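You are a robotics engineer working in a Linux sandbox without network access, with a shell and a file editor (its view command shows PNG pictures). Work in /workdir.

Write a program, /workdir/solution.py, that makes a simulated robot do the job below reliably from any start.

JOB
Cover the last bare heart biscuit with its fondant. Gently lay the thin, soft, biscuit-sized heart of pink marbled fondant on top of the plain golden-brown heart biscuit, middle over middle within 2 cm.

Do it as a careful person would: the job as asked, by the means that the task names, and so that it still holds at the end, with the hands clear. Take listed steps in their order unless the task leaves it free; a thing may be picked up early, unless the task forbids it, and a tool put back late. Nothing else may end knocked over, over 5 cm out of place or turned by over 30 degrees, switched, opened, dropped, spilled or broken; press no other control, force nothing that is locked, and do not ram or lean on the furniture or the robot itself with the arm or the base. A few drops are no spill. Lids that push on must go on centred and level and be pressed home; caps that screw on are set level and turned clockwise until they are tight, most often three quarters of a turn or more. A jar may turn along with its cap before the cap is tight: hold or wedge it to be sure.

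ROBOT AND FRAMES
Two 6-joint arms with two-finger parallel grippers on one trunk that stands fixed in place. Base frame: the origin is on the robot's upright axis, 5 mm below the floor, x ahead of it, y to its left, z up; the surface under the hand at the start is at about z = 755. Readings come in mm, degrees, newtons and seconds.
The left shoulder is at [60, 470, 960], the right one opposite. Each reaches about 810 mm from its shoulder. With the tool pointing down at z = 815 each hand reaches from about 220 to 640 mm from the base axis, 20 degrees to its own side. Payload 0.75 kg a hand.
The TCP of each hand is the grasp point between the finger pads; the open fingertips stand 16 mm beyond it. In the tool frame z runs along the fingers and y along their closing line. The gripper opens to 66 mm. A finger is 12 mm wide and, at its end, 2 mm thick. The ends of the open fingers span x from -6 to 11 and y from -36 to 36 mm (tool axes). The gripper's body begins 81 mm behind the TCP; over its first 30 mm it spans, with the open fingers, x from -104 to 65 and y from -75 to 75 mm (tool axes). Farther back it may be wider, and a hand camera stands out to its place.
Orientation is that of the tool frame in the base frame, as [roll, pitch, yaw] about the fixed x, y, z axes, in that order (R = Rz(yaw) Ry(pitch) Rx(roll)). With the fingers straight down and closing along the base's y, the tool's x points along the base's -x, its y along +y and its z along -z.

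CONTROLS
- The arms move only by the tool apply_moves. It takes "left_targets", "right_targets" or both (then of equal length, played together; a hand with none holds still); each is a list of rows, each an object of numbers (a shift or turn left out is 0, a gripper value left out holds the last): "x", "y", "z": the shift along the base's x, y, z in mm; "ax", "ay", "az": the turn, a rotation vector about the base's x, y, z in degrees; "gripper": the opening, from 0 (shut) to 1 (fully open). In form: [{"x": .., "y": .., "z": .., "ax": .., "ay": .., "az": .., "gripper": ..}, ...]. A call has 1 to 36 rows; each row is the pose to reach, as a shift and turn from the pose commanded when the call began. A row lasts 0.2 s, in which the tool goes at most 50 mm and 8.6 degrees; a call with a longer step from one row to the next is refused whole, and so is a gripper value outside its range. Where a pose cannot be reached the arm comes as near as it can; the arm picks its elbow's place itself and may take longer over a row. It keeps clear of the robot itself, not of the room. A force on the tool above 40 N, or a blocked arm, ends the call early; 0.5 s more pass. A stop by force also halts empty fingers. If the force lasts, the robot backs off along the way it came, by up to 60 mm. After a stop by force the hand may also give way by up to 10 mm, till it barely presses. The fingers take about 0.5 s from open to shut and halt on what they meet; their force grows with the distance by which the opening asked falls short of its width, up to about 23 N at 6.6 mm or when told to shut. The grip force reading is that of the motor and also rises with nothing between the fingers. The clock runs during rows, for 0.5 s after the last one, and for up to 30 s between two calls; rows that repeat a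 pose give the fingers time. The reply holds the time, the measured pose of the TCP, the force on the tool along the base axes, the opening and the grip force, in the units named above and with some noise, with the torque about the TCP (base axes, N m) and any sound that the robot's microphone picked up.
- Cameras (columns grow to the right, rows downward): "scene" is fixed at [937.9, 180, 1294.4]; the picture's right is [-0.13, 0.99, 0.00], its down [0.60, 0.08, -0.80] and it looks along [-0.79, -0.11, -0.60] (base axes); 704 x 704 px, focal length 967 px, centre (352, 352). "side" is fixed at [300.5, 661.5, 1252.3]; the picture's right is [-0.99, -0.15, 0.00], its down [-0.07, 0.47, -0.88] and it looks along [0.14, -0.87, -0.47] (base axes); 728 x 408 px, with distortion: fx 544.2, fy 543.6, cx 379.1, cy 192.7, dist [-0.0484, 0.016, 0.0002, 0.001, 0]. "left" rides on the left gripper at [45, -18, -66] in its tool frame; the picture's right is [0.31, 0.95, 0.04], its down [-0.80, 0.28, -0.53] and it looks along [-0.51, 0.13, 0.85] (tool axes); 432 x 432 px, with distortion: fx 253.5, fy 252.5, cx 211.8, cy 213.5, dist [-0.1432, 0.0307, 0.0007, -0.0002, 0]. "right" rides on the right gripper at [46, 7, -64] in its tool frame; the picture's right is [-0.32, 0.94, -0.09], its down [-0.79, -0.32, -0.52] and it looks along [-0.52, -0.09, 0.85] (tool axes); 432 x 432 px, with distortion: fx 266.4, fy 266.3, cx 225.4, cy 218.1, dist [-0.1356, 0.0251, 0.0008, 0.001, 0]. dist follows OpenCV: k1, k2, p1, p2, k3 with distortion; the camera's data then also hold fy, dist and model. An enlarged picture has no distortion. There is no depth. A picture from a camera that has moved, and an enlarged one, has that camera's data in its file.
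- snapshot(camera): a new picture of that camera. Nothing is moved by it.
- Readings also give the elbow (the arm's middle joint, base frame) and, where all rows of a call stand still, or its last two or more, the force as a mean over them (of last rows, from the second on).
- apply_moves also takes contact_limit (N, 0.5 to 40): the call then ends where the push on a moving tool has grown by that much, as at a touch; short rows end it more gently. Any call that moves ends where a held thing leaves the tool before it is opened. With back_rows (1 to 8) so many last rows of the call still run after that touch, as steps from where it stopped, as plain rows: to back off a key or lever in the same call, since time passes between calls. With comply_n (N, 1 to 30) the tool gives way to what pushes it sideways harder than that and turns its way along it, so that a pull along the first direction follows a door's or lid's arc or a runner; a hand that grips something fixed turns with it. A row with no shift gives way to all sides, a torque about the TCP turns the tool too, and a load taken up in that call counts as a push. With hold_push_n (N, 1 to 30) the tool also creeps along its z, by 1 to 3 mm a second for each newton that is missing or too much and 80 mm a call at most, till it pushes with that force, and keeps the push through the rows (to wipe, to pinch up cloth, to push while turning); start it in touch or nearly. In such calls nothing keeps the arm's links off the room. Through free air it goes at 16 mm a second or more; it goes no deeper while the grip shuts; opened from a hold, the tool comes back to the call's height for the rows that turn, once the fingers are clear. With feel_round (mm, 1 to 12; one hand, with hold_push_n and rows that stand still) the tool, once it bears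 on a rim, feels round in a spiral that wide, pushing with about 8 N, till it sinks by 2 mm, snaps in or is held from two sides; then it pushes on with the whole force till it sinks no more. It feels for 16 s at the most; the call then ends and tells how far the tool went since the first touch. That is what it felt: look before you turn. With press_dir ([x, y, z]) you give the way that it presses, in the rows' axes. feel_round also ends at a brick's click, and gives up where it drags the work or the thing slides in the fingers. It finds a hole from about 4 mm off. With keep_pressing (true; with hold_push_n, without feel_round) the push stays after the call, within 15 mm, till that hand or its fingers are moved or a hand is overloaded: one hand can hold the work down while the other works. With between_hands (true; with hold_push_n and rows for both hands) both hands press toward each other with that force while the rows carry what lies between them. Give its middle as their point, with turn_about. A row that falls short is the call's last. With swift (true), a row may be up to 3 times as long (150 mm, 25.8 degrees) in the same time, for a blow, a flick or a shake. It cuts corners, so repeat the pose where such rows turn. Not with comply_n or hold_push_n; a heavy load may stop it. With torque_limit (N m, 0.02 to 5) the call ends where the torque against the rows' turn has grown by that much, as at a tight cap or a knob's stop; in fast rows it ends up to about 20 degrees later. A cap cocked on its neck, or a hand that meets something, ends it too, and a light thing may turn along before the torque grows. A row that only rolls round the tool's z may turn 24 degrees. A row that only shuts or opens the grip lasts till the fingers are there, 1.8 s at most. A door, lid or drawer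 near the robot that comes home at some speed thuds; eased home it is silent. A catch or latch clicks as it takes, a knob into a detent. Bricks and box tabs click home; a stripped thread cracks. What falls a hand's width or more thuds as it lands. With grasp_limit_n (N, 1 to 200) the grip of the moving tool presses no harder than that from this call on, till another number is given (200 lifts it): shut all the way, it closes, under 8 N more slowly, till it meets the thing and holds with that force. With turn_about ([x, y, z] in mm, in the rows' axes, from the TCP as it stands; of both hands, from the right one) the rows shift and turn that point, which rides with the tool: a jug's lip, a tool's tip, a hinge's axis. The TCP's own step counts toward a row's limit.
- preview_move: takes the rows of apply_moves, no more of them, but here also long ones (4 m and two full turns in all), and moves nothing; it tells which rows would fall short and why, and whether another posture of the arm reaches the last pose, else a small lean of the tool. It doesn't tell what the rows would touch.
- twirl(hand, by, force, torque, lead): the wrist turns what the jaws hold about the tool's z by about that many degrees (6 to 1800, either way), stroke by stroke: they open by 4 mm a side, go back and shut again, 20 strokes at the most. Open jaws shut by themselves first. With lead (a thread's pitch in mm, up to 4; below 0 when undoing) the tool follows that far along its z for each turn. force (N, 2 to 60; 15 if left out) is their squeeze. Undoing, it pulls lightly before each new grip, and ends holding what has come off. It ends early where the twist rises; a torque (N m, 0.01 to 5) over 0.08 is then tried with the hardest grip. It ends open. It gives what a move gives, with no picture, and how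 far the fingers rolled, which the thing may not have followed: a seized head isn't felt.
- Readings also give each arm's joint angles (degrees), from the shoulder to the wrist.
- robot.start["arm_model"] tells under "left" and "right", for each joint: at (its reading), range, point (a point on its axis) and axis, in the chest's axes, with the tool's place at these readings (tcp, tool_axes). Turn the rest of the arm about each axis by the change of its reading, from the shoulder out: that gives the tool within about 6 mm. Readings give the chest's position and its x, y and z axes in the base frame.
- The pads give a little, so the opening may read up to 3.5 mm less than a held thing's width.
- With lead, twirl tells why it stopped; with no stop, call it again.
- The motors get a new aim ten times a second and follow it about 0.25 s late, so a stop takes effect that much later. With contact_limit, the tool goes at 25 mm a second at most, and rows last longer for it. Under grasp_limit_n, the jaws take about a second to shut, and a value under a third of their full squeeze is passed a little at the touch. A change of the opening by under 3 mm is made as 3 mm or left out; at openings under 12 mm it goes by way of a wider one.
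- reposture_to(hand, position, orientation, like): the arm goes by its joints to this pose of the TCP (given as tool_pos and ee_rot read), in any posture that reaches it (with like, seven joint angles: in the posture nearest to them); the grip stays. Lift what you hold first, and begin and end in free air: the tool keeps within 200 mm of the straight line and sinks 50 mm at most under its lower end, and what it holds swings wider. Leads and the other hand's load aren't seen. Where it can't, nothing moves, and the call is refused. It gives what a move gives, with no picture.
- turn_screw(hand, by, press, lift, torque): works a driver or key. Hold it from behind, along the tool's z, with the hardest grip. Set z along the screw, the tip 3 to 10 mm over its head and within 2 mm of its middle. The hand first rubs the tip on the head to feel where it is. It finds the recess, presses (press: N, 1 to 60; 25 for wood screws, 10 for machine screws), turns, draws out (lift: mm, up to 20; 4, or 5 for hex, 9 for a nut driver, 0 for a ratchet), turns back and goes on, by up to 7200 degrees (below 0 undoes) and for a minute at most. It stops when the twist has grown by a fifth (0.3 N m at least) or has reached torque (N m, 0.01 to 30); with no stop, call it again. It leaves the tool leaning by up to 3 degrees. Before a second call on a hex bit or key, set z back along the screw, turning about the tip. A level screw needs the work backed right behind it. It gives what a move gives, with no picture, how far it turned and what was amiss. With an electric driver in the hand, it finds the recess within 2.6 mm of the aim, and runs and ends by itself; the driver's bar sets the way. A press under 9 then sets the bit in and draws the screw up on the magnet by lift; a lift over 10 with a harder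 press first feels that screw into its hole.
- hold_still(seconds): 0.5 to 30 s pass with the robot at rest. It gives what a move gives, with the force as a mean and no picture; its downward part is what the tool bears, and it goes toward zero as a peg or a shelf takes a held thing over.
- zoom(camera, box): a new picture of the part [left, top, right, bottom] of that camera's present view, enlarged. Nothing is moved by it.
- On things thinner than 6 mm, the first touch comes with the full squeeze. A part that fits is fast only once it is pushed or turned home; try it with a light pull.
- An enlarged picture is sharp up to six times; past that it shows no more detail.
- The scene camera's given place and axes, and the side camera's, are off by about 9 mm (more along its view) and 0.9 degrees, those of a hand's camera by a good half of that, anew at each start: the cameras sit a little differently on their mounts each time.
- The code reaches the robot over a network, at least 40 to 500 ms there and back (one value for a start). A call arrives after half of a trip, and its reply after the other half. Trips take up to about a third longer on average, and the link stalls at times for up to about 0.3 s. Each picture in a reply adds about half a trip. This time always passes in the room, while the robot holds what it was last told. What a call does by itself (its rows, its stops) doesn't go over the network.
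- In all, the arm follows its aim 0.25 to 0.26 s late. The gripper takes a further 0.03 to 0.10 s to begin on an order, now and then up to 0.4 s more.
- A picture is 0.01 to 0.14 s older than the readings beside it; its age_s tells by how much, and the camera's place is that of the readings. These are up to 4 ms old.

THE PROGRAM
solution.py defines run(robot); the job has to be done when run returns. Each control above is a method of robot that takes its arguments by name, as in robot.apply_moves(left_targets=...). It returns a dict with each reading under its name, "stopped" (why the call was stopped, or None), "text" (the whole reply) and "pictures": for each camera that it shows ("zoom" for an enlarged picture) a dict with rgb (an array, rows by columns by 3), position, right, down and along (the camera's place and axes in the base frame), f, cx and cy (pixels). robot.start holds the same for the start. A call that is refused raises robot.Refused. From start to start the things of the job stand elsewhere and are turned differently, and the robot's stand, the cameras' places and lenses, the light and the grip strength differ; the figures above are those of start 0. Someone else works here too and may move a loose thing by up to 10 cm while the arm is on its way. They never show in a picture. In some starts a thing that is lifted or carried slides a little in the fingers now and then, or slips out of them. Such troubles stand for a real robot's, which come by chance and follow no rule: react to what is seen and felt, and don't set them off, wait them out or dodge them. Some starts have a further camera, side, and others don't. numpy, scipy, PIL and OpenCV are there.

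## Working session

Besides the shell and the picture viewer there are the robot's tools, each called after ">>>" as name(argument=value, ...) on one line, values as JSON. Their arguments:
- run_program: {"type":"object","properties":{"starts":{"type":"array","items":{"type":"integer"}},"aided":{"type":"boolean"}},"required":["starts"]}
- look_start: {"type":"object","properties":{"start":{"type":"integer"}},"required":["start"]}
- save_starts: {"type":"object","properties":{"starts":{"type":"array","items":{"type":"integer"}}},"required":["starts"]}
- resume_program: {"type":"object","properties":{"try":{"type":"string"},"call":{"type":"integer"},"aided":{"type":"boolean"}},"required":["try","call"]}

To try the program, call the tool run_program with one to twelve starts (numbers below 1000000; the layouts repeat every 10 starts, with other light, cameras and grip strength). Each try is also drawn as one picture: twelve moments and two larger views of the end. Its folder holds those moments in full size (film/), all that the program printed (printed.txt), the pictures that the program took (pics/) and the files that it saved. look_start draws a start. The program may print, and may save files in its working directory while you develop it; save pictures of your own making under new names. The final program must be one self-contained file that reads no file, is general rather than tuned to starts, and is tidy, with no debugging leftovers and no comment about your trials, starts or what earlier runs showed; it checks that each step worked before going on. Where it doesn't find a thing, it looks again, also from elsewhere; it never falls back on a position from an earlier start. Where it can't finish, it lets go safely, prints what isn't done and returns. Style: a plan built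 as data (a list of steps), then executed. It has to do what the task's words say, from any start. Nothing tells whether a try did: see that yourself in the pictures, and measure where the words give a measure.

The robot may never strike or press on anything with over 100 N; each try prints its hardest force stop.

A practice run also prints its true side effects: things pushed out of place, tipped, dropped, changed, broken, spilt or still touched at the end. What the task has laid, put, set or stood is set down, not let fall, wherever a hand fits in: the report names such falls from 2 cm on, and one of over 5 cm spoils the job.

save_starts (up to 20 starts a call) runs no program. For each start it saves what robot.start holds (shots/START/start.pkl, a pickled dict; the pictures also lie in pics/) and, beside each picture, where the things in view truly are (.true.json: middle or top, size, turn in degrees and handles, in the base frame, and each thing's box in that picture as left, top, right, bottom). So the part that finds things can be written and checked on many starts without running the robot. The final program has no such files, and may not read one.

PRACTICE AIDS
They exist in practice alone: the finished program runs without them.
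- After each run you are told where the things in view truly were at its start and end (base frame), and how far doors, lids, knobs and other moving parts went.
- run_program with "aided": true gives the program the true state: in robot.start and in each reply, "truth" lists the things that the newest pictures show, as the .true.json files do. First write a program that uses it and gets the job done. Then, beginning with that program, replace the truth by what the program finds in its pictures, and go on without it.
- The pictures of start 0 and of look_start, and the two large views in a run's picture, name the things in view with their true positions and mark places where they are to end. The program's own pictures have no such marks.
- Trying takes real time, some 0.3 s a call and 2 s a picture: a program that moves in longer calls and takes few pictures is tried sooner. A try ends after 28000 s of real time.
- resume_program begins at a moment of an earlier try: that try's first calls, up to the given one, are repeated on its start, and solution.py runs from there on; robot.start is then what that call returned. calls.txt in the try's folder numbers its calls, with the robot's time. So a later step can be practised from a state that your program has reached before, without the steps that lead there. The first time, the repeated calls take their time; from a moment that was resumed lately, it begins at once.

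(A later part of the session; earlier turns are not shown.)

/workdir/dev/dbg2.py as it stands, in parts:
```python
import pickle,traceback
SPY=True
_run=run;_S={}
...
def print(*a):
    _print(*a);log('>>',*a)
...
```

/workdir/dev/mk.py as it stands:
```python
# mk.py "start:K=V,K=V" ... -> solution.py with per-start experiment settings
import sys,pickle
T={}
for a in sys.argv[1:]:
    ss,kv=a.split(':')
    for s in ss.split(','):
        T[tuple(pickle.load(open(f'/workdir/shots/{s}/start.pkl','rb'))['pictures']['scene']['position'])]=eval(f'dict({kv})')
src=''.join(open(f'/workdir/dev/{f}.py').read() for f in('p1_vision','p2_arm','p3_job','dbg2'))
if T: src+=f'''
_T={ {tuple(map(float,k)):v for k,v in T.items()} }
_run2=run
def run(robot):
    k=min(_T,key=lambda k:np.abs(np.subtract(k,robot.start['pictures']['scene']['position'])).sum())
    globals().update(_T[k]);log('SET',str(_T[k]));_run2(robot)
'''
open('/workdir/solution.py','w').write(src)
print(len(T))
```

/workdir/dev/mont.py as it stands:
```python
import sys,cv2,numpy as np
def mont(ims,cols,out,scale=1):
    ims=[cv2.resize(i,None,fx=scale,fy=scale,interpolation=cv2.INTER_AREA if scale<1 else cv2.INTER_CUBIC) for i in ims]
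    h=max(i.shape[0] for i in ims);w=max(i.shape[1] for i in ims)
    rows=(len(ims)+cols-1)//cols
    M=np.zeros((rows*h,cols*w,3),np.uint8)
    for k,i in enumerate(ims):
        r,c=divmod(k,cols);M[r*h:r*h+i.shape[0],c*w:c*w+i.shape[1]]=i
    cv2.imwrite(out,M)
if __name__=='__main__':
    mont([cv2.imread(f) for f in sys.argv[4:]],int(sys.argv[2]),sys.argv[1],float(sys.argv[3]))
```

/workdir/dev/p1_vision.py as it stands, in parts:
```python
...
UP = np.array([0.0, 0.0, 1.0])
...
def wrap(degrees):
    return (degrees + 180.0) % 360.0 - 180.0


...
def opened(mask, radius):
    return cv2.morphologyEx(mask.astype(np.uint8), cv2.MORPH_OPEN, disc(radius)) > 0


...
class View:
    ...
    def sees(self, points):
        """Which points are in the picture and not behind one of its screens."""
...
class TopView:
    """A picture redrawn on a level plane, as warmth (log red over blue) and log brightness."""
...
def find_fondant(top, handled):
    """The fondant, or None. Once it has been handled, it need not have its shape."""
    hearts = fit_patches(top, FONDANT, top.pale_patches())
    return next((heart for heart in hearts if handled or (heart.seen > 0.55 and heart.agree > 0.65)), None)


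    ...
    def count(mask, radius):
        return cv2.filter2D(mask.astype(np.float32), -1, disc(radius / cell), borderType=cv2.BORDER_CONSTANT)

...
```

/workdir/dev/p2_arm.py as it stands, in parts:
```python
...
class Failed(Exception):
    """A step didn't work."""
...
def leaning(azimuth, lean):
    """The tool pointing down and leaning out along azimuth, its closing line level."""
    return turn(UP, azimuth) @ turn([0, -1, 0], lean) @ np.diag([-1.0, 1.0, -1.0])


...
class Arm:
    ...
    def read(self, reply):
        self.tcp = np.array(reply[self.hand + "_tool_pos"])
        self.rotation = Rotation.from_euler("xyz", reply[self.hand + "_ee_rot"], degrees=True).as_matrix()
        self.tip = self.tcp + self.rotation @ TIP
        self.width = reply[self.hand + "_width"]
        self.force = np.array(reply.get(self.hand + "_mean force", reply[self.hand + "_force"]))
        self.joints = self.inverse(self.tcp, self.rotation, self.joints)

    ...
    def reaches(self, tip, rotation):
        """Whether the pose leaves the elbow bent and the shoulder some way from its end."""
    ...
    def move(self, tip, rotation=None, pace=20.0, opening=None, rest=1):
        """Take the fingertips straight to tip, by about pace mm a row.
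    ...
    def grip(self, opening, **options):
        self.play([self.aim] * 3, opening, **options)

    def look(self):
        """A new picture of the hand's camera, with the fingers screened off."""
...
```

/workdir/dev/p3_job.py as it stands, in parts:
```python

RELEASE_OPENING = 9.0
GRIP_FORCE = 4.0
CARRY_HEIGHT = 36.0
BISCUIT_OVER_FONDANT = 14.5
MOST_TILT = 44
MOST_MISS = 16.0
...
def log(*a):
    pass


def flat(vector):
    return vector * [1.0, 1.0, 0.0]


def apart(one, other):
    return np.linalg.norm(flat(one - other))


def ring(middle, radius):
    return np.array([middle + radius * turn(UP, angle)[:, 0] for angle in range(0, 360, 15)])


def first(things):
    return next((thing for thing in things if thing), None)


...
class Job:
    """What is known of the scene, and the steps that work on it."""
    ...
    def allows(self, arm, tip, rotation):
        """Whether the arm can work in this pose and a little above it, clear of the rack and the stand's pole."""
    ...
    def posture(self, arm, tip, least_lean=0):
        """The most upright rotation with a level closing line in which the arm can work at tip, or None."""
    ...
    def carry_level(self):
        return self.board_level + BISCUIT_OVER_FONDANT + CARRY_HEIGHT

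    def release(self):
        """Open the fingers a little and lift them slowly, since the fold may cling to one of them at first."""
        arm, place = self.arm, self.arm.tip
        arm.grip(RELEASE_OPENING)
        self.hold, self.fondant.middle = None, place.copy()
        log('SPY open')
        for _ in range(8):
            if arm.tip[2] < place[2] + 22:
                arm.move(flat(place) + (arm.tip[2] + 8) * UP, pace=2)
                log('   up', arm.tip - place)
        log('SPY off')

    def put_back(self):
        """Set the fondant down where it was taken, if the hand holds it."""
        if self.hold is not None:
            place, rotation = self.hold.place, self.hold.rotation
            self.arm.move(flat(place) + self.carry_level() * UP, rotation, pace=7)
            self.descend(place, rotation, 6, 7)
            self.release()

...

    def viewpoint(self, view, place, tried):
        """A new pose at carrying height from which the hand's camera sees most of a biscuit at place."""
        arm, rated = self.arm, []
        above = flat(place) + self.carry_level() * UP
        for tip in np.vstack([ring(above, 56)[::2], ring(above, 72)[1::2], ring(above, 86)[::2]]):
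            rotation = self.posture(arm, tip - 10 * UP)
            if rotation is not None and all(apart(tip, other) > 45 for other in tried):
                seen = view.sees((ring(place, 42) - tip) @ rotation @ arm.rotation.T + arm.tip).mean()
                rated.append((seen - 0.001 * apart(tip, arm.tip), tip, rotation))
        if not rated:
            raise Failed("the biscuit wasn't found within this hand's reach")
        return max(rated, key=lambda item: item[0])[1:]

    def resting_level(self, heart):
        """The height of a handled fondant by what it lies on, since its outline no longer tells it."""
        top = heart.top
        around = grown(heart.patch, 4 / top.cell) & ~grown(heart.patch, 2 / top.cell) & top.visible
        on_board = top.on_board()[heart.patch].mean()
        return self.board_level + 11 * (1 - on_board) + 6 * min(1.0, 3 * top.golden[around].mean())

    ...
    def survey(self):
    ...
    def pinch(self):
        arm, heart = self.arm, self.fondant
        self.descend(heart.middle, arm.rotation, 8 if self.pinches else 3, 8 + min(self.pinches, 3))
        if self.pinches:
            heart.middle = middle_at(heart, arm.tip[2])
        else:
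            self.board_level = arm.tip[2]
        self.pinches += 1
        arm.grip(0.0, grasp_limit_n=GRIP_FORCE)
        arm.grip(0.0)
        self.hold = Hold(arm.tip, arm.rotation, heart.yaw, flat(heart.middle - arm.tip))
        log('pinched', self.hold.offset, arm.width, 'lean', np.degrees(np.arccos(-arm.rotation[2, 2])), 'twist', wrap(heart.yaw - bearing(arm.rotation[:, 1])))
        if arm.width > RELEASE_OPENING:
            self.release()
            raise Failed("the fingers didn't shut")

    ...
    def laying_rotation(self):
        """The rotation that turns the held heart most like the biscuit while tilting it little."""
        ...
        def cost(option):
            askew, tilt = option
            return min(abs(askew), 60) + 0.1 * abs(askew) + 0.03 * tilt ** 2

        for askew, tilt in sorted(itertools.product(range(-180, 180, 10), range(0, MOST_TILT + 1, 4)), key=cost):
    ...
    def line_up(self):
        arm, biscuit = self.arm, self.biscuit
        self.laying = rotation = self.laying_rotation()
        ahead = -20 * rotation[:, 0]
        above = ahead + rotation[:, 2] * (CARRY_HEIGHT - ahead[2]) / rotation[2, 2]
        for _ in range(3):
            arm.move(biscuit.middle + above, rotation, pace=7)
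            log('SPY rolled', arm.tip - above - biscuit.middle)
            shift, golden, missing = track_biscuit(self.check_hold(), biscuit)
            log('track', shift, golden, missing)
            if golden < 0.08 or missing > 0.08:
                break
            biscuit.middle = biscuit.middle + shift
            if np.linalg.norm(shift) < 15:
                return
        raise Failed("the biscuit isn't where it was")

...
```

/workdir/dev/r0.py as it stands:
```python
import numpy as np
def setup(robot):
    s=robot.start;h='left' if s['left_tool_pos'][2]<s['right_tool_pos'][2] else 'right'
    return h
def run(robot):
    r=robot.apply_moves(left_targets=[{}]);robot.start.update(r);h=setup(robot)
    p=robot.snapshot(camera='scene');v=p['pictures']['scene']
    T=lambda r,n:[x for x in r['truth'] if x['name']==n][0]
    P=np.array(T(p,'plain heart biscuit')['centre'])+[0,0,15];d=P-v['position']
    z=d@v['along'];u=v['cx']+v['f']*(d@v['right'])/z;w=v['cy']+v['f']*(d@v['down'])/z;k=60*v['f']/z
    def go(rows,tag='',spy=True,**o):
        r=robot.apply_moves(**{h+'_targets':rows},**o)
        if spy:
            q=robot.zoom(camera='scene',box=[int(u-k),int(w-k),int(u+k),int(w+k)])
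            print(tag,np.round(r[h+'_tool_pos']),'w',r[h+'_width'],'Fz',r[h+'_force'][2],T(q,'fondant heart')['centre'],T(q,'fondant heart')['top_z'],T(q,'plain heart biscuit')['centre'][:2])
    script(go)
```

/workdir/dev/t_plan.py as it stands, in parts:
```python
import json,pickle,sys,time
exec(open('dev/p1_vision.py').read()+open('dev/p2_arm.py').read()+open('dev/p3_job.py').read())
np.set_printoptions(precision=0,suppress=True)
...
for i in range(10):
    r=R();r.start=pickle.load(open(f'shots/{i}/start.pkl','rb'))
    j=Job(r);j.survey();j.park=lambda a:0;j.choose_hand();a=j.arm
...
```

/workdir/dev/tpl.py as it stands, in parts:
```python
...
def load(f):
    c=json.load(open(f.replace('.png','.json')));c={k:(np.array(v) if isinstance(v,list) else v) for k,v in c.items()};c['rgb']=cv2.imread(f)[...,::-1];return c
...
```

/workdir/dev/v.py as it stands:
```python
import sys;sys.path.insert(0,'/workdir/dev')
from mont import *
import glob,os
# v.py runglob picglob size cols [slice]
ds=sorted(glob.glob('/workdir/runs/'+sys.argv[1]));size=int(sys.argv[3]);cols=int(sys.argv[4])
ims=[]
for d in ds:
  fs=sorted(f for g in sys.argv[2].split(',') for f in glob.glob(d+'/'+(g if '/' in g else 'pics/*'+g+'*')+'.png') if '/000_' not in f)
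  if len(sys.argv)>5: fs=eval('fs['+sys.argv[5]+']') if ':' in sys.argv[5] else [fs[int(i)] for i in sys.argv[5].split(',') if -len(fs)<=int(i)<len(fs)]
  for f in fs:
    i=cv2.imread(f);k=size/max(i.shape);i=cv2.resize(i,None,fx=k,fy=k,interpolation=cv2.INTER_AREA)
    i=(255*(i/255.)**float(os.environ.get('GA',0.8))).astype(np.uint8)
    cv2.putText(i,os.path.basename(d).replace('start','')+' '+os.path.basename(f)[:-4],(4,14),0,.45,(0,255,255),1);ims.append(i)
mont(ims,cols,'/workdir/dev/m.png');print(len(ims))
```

View /workdir/dev/m.png

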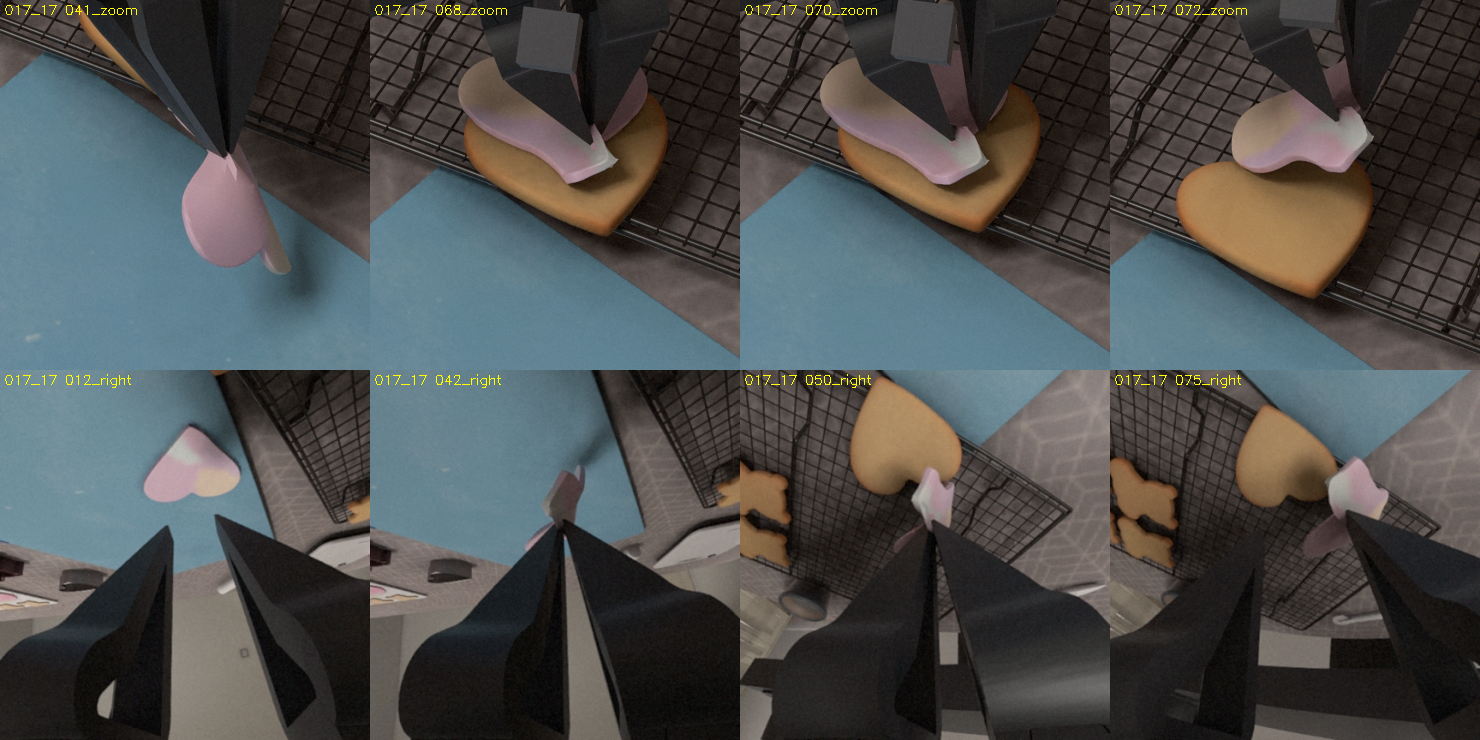

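```bash
cd /workdir && sed -n 26,56p runs/017_start17/calls.txt | awk '{printf "%s:%s:%s  ",$1,$2,$4}'; echo; sed -n 22,47p runs/017_start17/moves.txt | cut -c1-150; grep -n zoom runs/017_start11/calls.txt | tr '\n' ' '
```

```text
26:35.8:apply_moves  27:37.0:apply_moves  28:38.2:apply_moves  29:40.4:apply_moves  30:41.6:apply_moves  31:43.9:apply_moves  32:46.5:apply_moves  33:46.6:zoom  34:46.7:snapshot  35:46.9:snapshot  36:52.9:apply_moves  37:53.0:snapshot  38:59.5:apply_moves  39:59.6:zoom  40:59.8:snapshot  41:62.3:apply_moves  42:64.3:apply_moves  43:65.5:apply_moves  44:66.8:apply_moves  45:68.0:apply_moves  46:69.2:apply_moves  47:70.5:apply_moves  48:71.8:apply_moves  49:73.0:apply_moves  50:74.2:apply_moves  51:75.5:apply_moves  52:76.7:apply_moves  53:77.9:apply_moves  54:79.1:apply_moves  55:79.2:zoom  56:80.7:apply_moves  
r descend 3 [576.2 -45.5 752.7] F [-2.2 -1.5 5.6] 6.2 q [67.6 37.2 -24.2 54.6] lag [2.7 -5.0 0.3 2.8] -++--+ 20.4
r descend 3 [576.4 -45.2 752.3] F [-9.2 -8.5 7.0] 14.4 q [67.6 37.1 -24.3 54.5] lag [2.8 -5.0 0.4 2.8] -++--+ 20.4
r descend 3 [576.4 -45.2 752.0] F [-16.1 -16.1 8.9] 24.4 q [67.7 37.1 -24.3 54.5] lag [2.9 -5.0 0.3 2.7] -++--+ 20.4
r pinch 3 [577.4 -45.2 752.1] F [-15.3 -15.2 8.0] 23.0 q [67.9 36.8 -24.5 54.6] lag [2.7 -4.7 0.5 2.7] -++--+ 1.50
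r pinch 3 [577.4 -45.2 752.1] F [-14.9 -14.7 7.8] 22.3 q [67.9 36.8 -24.5 54.6] lag [2.7 -4.7 0.5 2.7] -++--+ 1.40
r lift 8 [574.2 -48.0 760.8] F [17.0 17.0 -8.2] 25.4 q [67.1 36.3 -23.6 57.1] lag [-0.9 -4.0 0.4 2.2] --+++- 1.30
r lift 10 [578.7 -42.5 805.4] F [-0.6 0.4 -7.9] 7.9 q [63.6 35.1 -22.6 59.6] lag [-1.2 -3.7 -0.1 2.0] ---++- 1.30
r sight_biscuit 26 [423.4 39.8 810.1] F [4.3 5.5 -6.4] 9.5 q [59.6 37.7 0.5 70.2] lag [-1.2 -2.3 -0.6 1.1] +--++- 1.10
r line_up 28 [469.3 -33.3 802.4] F [25.3 27.2 -2.9] 37.3 q [57.1 43.5 3.0 75.2] lag [-4.0 3.2 -0.2 -3.7] --+++- 0.00
r descend 9 [497.6 -15.1 797.1] F [9.1 9.8 2.2] 13.6 q [67.4 24.5 3.1 80.8] lag [-3.3 6.0 -0.0 -5.2] -+-++- 0.00
r descend 7 [505.3 -17.5 790.1] F [-16.0 -15.8 2.1] 22.6 q [70.9 18.8 3.3 82.9] lag [-1.9 3.9 -0.0 -4.1] -+-++- 0.00
r descend 3 [501.3 -18.4 774.9] F [10.6 11.9 0.6] 15.9 q [71.2 21.0 3.4 81.3] lag [-2.1 2.7 -0.1 -3.3] -+++-- 0.00
r descend 3 [500.0 -18.4 771.0] F [14.1 14.9 -1.0] 20.5 q [71.1 22.0 3.4 80.6] lag [-2.0 1.9 -0.1 -2.8] -+++-- 0.00
r descend 3 [500.7 -19.3 770.9] F [-0.9 -0.7 -0.8] 1.42 q [70.9 22.3 3.4 80.5] lag [-1.8 1.7 -0.1 -2.7] -+++-- 0.00
r descend 3 [500.2 -18.3 768.8] F [14.0 15.0 -0.4] 20.6 q [71.1 22.4 3.5 80.1] lag [-1.8 1.6 -0.2 -2.6] -+++-- 0.00
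r descend 3 [500.8 -18.8 768.6] F [13.5 14.4 -0.5] 19.8 q [71.2 22.3 3.5 80.2] lag [-1.8 1.8 -0.2 -2.7] -+++-- 0.00
r descend 3 [499.7 -17.6 766.7] F [18.9 20.3 0.8] 27.7 q [70.9 23.2 3.6 79.3] lag [-1.5 0.9 -0.3 -2.1] -+++-- 0.00
r descend 3 [500.6 -18.3 766.6] F [4.0 4.6 0.9] 6.1 q [71.0 23.0 3.6 79.4] lag [-1.5 1.2 -0.3 -2.3] -+++-- 0.00
r descend 3 [499.9 -16.6 766.5] F [19.0 20.1 1.9] 27.7 q [71.1 22.8 3.6 79.4] lag [-1.5 1.5 -0.3 -2.4] -+++-- 0.00
r descend 3 [501.0 -17.5 766.3] F [4.9 5.1 2.1] 7.4 q [71.2 22.6 3.6 79.5] lag [-1.6 1.7 -0.3 -2.6] -+++-- 0.00
r descend 3 [499.6 -16.1 766.1] F [19.7 21.1 2.6] 29.0 q [70.6 23.9 3.6 78.6] lag [-0.9 0.5 -0.3 -1.9] -+++-- 0.00
r descend 3 [501.6 -17.4 767.2] F [-8.5 -8.3 1.1] 11.9 q [70.9 23.1 3.6 79.1] lag [-1.1 1.4 -0.3 -2.6] -+++-- 0.00
r descend 3 [500.8 -16.3 767.2] F [10.3 11.3 2.8] 15.5 q [70.7 23.5 3.6 78.7] lag [-0.8 1.1 -0.3 -2.3] -+++-- 0.00
r release 3 [503.1 -18.6 769.4] F [-15.0 -14.8 2.1] 21.2 q [71.0 22.6 3.6 79.6] lag [-1.1 2.0 -0.3 -3.2] -+++-- 8.0
r release 6 [504.0 -8.6 797.7] F [-3.8 -3.9 -2.9] 6.2 q [71.4 16.5 3.4 83.2] lag [-4.3 6.3 -0.2 -5.1] +--+++ 8.0
r inspect 6 [481.3 -35.4 806.6] F [18.1 18.4 -5.4] 26.4 q [55.6 46.0 3.7 71.5] lag [-3.7 2.5 -0.3 -3.5] --++-- 40.0
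29:29 42.7 s zoom 35:35 51.2 s zoom 54:54 74.6 s zoom 56:56 76.5 s zoom 61:61 84.2 s zoom 87:87 117.3 s zoom 93:93 128.1 s zoom 108:108 146.8 s zoom 110:110 148.5 s zoom 116:116 157.9 s zoom 147:147 201.6 s zoom 153:153 209.1 s zoom 168:168 226.7 s zoom 170:170 228.6 s zoom 176:176 238.0 s zoom 187:187 251.5 s zoom 
```

```bash
cd /workdir && cat > dev/r1.py <<'E'
def script(go):
    go([{'z':5*(j+1),'x':-1*(j+1),'y':-1*(j+1)} for j in range(8)],'up')
    go([{}]*20,'wait')
    go([{}]*30,'wait')
    go([{'gripper':g/66} for g in (30,30,6,6,30,30,6,6)],'flick')
    go([{'gripper':g/66} for g in (30,30,0,0,0,30,30,9)],'flick0')
    go([{'z':z} for z in (25,25,0,0,25,25,0,0)],'shake',swift=True)
E
cat dev/r0.py dev/r1.py > solution.py
```

```text
(no output)
```

>>> resume_program(try="017_start17", call=56, aided=true)

```text
start 17: the program ran to its end; ended at 104 s after 14 calls; force stops 1, the hardest at 40 N; side effects: none; picture: runs/018_start17/film.png
truly, at the start (base frame, mm): fondant heart middle [585.0, -33.0, 753.0]; plain heart biscuit middle [491.0, -16.0, 766.0], turned 53.0 degrees; water pot middle [378.0, 176.0, 761.0], turned 88.0 degrees; phone stand arm middle [388.0, -320.0, 1188.0], turned to 0.0 degrees (shut 0.0, open 170.0); teddy bear biscuit middle [472.0, 150.0, 766.0], turned 88.0 degrees; teddy bear biscuit middle [517.0, 193.0, 766.0], turned 88.0 degrees; cooling rack middle [487.0, 87.0, 754.0], turned 41.0 degrees; teddy bear biscuit middle [512.0, 103.0, 766.0], turned 88.0 degrees; phone stand middle [427.0, -245.0, 960.0], turned -1.0 degrees; phone clamp middle [336.0, -408.0, 1181.0], slid to -0.0 (shut 0.0, open 25.0); teddy bear biscuit middle [560.0, 143.0, 766.0], turned 88.0 degrees; water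 brush middle [519.0, 339.0, 749.0], turned 33.0 degrees; toothed wheel middle [288.0, -6.0, 748.0], turned to -0.0 degrees (shut 0.0, open 360.0); stitching wheel middle [299.0, -76.0, 749.0], turned -81.0 degrees; teddy bear biscuit middle [641.0, 136.0, 766.0], turned 88.0 degrees; lustre dust pot middle [640.0, 346.0, 750.0], turned 90.0 degrees
truly, at the end (base frame, mm): fondant heart middle [480.0, -42.0, 769.0]; plain heart biscuit middle [496.0, -20.0, 766.0], turned 68.0 degrees; cooling rack middle [487.0, 87.0, 754.0], turned 41.0 degrees; teddy bear biscuit middle [512.0, 103.0, 766.0], turned 88.0 degrees; teddy bear biscuit middle [472.0, 150.0, 766.0], turned 88.0 degrees; fondant board middle [654.0, -77.0, 748.0], turned 25.0 degrees; teddy bear biscuit middle [560.0, 143.0, 766.0], turned 88.0 degrees; stitching wheel middle [299.0, -76.0, 749.0], turned -81.0 degrees; toothed wheel middle [288.0, -6.0, 748.0], turned to -0.0 degrees (shut 0.0, open 360.0); teddy bear biscuit middle [517.0, 193.0, 766.0], turned 88.0 degrees; phone stand middle [427.0, -245.0, 960.0], turned -1.0 degrees; teddy bear biscuit middle [641.0, 136.0, 766.0], turned 88.0 degrees; water pot middle [378.0, 176.0, 761.0], turned 88.0 degrees; teddy bear cutter middle [675.0, -268.0, 753.0], turned 58.0 degrees; heart cutter middle [765.0, -214.0, 755.0], turned 93.0 degrees; ball tool middle [581.0, -378.0, 750.0], turned 96.0 degrees
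truly, parts that move: phone stand arm turns from 0 (shut) to 170 (open) degrees: 0 at the start, 0 to 0 on the way, 0 at the end; phone clamp slides from 0 (shut) to 25 (open) mm: -0 at the start, -0 to -0 on the way, -0 at the end; toothed wheel turns from 0 (shut) to 360 (open) degrees: -0 at the start, -0 to -0 on the way, -0 at the end
up [485. -28. 801.] w 8.0 Fz -6.6 [474.0, -30.0, 780.0] 796.0 [496.0, -20.0]
wait [484. -28. 801.] w 8.0 Fz -6.2 [475.0, -30.0, 778.0] 796.0 [496.0, -20.0]
wait [485. -28. 801.] w 8.0 Fz -5.6 [478.0, -35.0, 777.0] 795.0 [496.0, -20.0]
flick [484. -30. 802.] w 30.1 Fz -0.5 [480.0, -42.0, 769.0] 776.0 [496.0, -20.0]
flick0 [485. -30. 803.] w 10.1 Fz 1.2 [480.0, -42.0, 769.0] 776.0 [496.0, -20.0]
shake [486. -28. 809.] w 10.1 Fz 2.5 [480.0, -42.0, 769.0] 776.0 [496.0, -20.0]
```

```bash
cd /workdir && cat > dev/r1.py <<'E'
def script(go):
    for i in range(7):
        go([{'z':1.0*(j+1),'x':-.15*(j+1),'y':-.15*(j+1),'gripper':(16,16,16,6,6,6,16,16)[j]/66} for j in range(8)],'up')
E
cat dev/r0.py dev/r1.py > solution.py
```

```text
(no output)
```

>>> resume_program(try="017_start17", call=56, aided=true)

```text
start 17: the program ran to its end; ended at 98 s after 16 calls; force stops 0; side effects: none; picture: runs/019_start17/film.png
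truly, at the start (base frame, mm): fondant heart middle [585.0, -33.0, 753.0]; plain heart biscuit middle [491.0, -16.0, 766.0], turned 53.0 degrees; water pot middle [378.0, 176.0, 761.0], turned 88.0 degrees; phone stand arm middle [388.0, -320.0, 1188.0], turned to 0.0 degrees (shut 0.0, open 170.0); teddy bear biscuit middle [472.0, 150.0, 766.0], turned 88.0 degrees; teddy bear biscuit middle [517.0, 193.0, 766.0], turned 88.0 degrees; cooling rack middle [487.0, 87.0, 754.0], turned 41.0 degrees; teddy bear biscuit middle [512.0, 103.0, 766.0], turned 88.0 degrees; phone stand middle [427.0, -245.0, 960.0], turned -1.0 degrees; phone clamp middle [336.0, -408.0, 1181.0], slid to -0.0 (shut 0.0, open 25.0); teddy bear biscuit middle [560.0, 143.0, 766.0], turned 88.0 degrees; water brush middle [519.0, 339.0, 749.0], turned 33.0 degrees; toothed wheel middle [288.0, -6.0, 748.0], turned to -0.0 degrees (shut 0.0, open 360.0); stitching wheel middle [299.0, -76.0, 749.0], turned -81.0 degrees; teddy bear biscuit middle [641.0, 136.0, 766.0], turned 88.0 degrees; lustre dust pot middle [640.0, 346.0, 750.0], turned 90.0 degrees
truly, at the end (base frame, mm): fondant heart middle [478.0, -37.0, 770.0]; plain heart biscuit middle [496.0, -20.0, 766.0], turned 68.0 degrees; cooling rack middle [487.0, 87.0, 754.0], turned 41.0 degrees; teddy bear biscuit middle [512.0, 103.0, 766.0], turned 88.0 degrees; teddy bear biscuit middle [472.0, 150.0, 766.0], turned 88.0 degrees; fondant board middle [654.0, -77.0, 748.0], turned 25.0 degrees; teddy bear biscuit middle [560.0, 143.0, 766.0], turned 88.0 degrees; stitching wheel middle [299.0, -76.0, 749.0], turned -81.0 degrees; toothed wheel middle [288.0, -6.0, 748.0], turned to -0.0 degrees (shut 0.0, open 360.0); phone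 stand middle [427.0, -245.0, 960.0], turned -1.0 degrees; teddy bear biscuit middle [517.0, 193.0, 766.0], turned 88.0 degrees; teddy bear biscuit middle [641.0, 136.0, 766.0], turned 88.0 degrees; water pot middle [378.0, 176.0, 761.0], turned 88.0 degrees; teddy bear cutter middle [675.0, -268.0, 753.0], turned 58.0 degrees; heart cutter middle [765.0, -214.0, 755.0], turned 93.0 degrees; ball tool middle [581.0, -378.0, 750.0], turned 96.0 degrees
truly, parts that move: phone stand arm turns from 0 (shut) to 170 (open) degrees: 0 at the start, 0 to 0 on the way, 0 at the end; phone clamp slides from 0 (shut) to 25 (open) mm: -0 at the start, -0 to -0 on the way, -0 at the end; toothed wheel turns from 0 (shut) to 360 (open) degrees: -0 at the start, -0 to -0 on the way, -0 at the end
up [493. -19. 787.] w 15.7 Fz 1.2 [478.0, -23.0, 771.0] 782.0 [496.0, -20.0]
up [492. -19. 794.] w 16.2 Fz -0.1 [476.0, -23.0, 773.0] 787.0 [496.0, -20.0]
up [488. -25. 785.] w 15.5 Fz -6.4 [474.0, -29.0, 770.0] 778.0 [496.0, -20.0]
up [487. -25. 793.] w 15.5 Fz -5.7 [478.0, -37.0, 770.0] 777.0 [496.0, -20.0]
up [486. -26. 801.] w 16.4 Fz -5.4 [478.0, -37.0, 770.0] 777.0 [496.0, -20.0]
up [485. -28. 807.] w 16.0 Fz -6.7 [478.0, -37.0, 770.0] 777.0 [496.0, -20.0]
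up [486. -28. 816.] w 15.7 Fz -4.2 [478.0, -37.0, 770.0] 777.0 [496.0, -20.0]
```

```bash
cd /workdir && python3 dev/v.py '01[89]_*' zoom 215 7 0,1,2,3,4,5,-1
```

```text
14
```

View /workdir/dev/m.png

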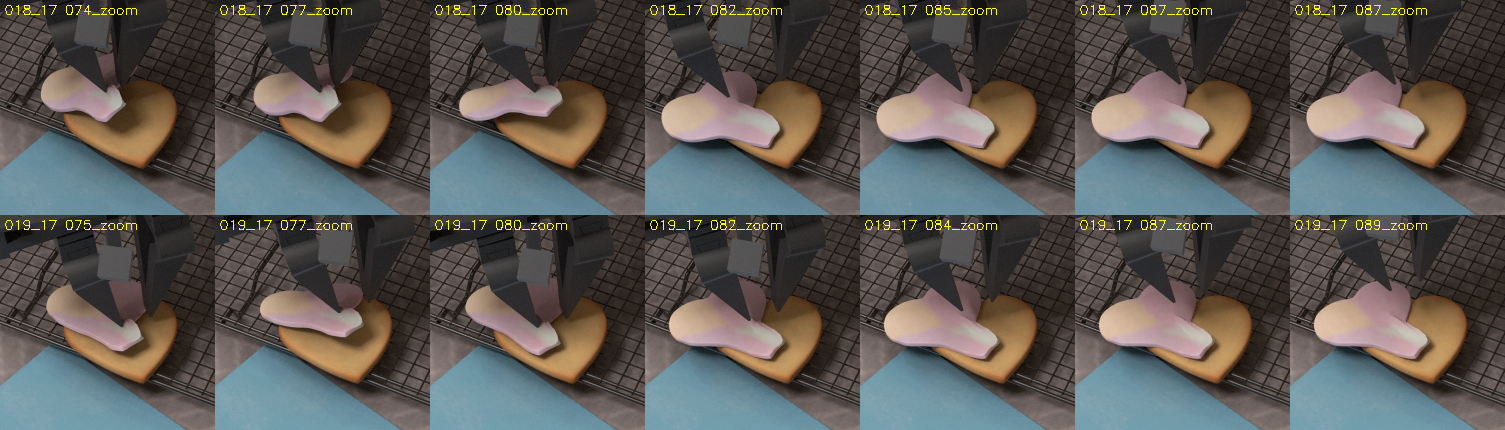

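```bash
cd /workdir && cat > dev/t_joint.py <<'E'
import json,pickle,sys,time
SPAN=sys.argv[1]
exec((open('dev/p1_vision.py').read()+open('dev/p2_arm.py').read()+open('dev/p3_job.py').read()).replace('0.98 *',SPAN+' *'))
class R:
    def snapshot(s,camera): return s.start
def one(i):
    r=R();r.start=pickle.load(open(f'shots/{i}/start.pkl','rb'))
    j=Job(r);j.survey();need=wrap(j.biscuit.yaw-j.fondant.yaw);o='%2d need %4d'%(i,need)
    for a in j.arms:
        o+=' | '+a.hand[0]
        for lean in (20,26,32,38,44,50):
            A=[z for z in range(-180,180,6) if j.allows(a,j.fondant.middle,leaning(z,lean))]
            B=[z for z in range(-180,180,6) if j.allows(a,j.biscuit.middle,leaning(z,lean))]
            o+=' %4s'%(min(abs(int(wrap(q-p-need))) for p in A for q in B) if A and B else '.')
    return o
from multiprocessing import Pool
print('\n'.join(Pool(4).map(one,[k+m for k in range(10) for m in (0,10)])))
E
nproc; python3 dev/t_joint.py 0.97; python3 -c "
import pickle;m=pickle.load(open('shots/0/start.pkl','rb'))['arm_model']['left'];print(m['range'],m['point'],m['at'])"
```

```text
2
 0 need   89 | l    0    0    0    0    0    0 | r    .    .    .    .    .    .
10 need   89 | l    0    0    0    0    0    0 | r    .    .    .    .    .    .
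 1 need    4 | l    .    .    .    1    1    1 | r    .    .    .    1    1    1
11 need    6 | l    .    .    0    0    0    0 | r    .    .    0    0    0    0
 2 need  156 | l    .    .    .    .    .    . | r    .   60   66   72   72   78
12 need  156 | l    .    .    .    .    .    . | r   60   60   66   66   78   78
 3 need   25 | l    .    .    1    1    1    1 | r    .    .    .    .    1    1
13 need   26 | l    .    .    2    2    2    2 | r    .    .    .    .    .    .
 4 need  116 | l    .    .    .   26   26   26 | r    .    .    .    .    .   86
14 need  116 | l    .    .   32   20   14   14 | r    .    .    .   80   74   74
 5 need -155 | l    .    .    .    .    .    . | r    .    .    .    .  161  155
15 need -155 | l    .    .    .    .    .    . | r    .    .    .    .    .  167
 6 need  -39 | l    .    .    2    2    2    2 | r    .    .    2    2    2    2
16 need  -42 | l    .    .    .    .    .    . | r    .    .    .    .    0    6
 7 need  158 | l    .    .    .    .    .    . | r    .    .  116  110  104  104
17 need  158 | l    .    .    .    .   98   92 | r    .    .  122  110  110  110
 8 need  -98 | l    2    2    2    2    2    2 | r    .    .    .    .    .    .
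18 need  -97 | l    1    1    1    1    1    1 | r    .    .    .    .    .    .
 9 need  -78 | l    .    .    .    .    0    0 | r    .   24   18   18   18   24
19 need  -79 | l    .    .    .    1    1    1 | r    .    .   43   37   37   31
[[-175.0, 175.0], [-104.0, 70.0], [0.0, 0.0], [2.0, 178.0], [-175.0, 175.0], [-105.0, 126.0], [-175.0, 175.0]] [[60.0, 470.0, -48.1], [60.0, 470.0, 0.0], [60.0, 470.0, 0.0], [121.4, 419.0, 295.3], [275.1, 291.2, 291.1], [352.0, 227.3, 289.0], [351.3, 228.0, 184.3]] [39.73, 3.89, 0.0, 87.3, -0.04, 89.38, 39.65]
```

```bash
cd /workdir && cp dev/p3_job.py dev/p3_job_v17.py && cp dev/p2_arm.py dev/p2_arm_v17.py && cp dev/p1_vision.py dev/p1_vision_v17.py && python3 - <<'E'
import re
s=open('dev/p3_job.py').read()
def rep(a,b):
    global s
    assert s.count(a)==1,(a,s.count(a));s=s.replace(a,b)
rep("MOST_TILT = 44","MOST_TILT = 16")
rep("RELEASE_OPENING = 9.0","RELEASE_OPENING, TEST_OPENING = 8.0, 18.0")
a=s.index("    def release(self):");b=s.index("    def put_back")
s=s[:a]+'''    def clings(self, place):
        """Open the fingers further and back, and tell whether the fondant at place went along with one of them."""
        before = self.arm.look()
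        self.arm.grip(TEST_OPENING)
        after = self.arm.look()
        self.arm.grip(RELEASE_OPENING)
        area = changed_area(before, after, place)
        log('SPY cling', area, self.arm.tip - place)
        return area > 60

    def release(self):
        """Open the fingers a little and lift them by stages, since the fold may cling to one of them at first."""
        arm, place = self.arm, self.arm.tip
        arm.grip(RELEASE_OPENING)
        self.hold, self.fondant.middle = None, place.copy()
        for height in (7, 14, 22):
            for _ in range(6):
                if arm.tip[2] < place[2] + height:
                    arm.move(flat(place) + (arm.tip[2] + 6) * UP, pace=2)
            for _ in range(4):
                if not self.clings(place):
                    break

'''+s[b:]
a=s.index("    def viewpoint(self");b=s.index("    def resting_level")
s=s[:a]+'''    def viewpoint(self, view, place, tried):
        """A new pose at carrying height, best turned as for laying, that shows most of a biscuit at place."""
        arm, rated, laying = self.arm, [], self.laying_rotation()
        above = flat(place) + self.carry_level() * UP
        for tip in np.vstack([ring(above, 42)[1::2], ring(above, 56)[::2], ring(above, 72)[1::2], ring(above, 86)[::2]]):
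            for rank, rotation in enumerate((laying, self.hold.rotation, self.posture(arm, tip))):
                if rotation is not None and self.allows(arm, tip, rotation) and all(apart(tip, other) > 45 for other in tried):
                    seen = view.sees((ring(place, 42) - tip) @ rotation @ arm.rotation.T + arm.tip).mean()
                    rated.append((seen - 0.001 * apart(tip, arm.tip) - 0.1 * rank, tip, rotation, rank, seen))
        if not rated:
            raise Failed("the biscuit wasn't found within this hand's reach")
        best = max(rated, key=lambda item: item[0])
        log('viewpoint', best[3:], (best[1] - above) @ best[2])
        return best[1:3]

'''+s[b:]
rep('''            self.board_level = arm.tip[2]
''','''            self.board_level = arm.tip[2]
        seen = find_fondant(TopView(arm.look(), arm.tip + 2 * UP, 70, 0.5), True)
        log('attouch', seen and (seen.middle - arm.tip, seen.seen, seen.agree, wrap(seen.yaw - heart.yaw)))
        log('SPY touch')
''')
rep('''        self.laying = rotation = self.laying_rotation()
        ahead = -20 * rotation[:, 0]
        above = ahead + rotation[:, 2] * (CARRY_HEIGHT - ahead[2]) / rotation[2, 2]
        for _ in range(3):
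''','''        for _ in range(3):
            self.laying = rotation = self.laying_rotation()
            ahead = -20 * rotation[:, 0]
            above = ahead + rotation[:, 2] * (CARRY_HEIGHT - ahead[2]) / rotation[2, 2]
''')
rep("if np.linalg.norm(shift) < 15:","if np.linalg.norm(shift) < (15 if arm.reaches(biscuit.middle, rotation) else 6):")
rep('''            return min(abs(askew), 60) + 0.1 * abs(askew) + 0.03 * tilt ** 2
''','''            return min(abs(askew), 75) + 0.1 * abs(wrap(biscuit.yaw - hold.yaw + askew)) + 0.05 * tilt ** 2
''')
open('dev/p3_job.py','w').write(s)
s=open('dev/p2_arm.py').read();rep("0.98 *","0.975 *");open('dev/p2_arm.py','w').write(s)
open('dev/p1_vision.py','a').write('''

def changed_area(before, after, place):
    """How much (mm²) of what lies round place differs between two views, thin slivers left out."""
    one, other = (TopView(view, place, 50, 0.5) for view in (before, after))
    differs = (np.abs(one.warmth - other.warmth) > 0.2) | (np.abs(one.light - other.light) > 0.45)
    return opened(differs & one.visible & other.visible, 2).sum() * one.cell ** 2
''')
E
sed -i 's/^SPY=True/SPY=True;MOST_FAILURES=1/' dev/dbg2.py; python3 dev/mk.py
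```

```text
0
```

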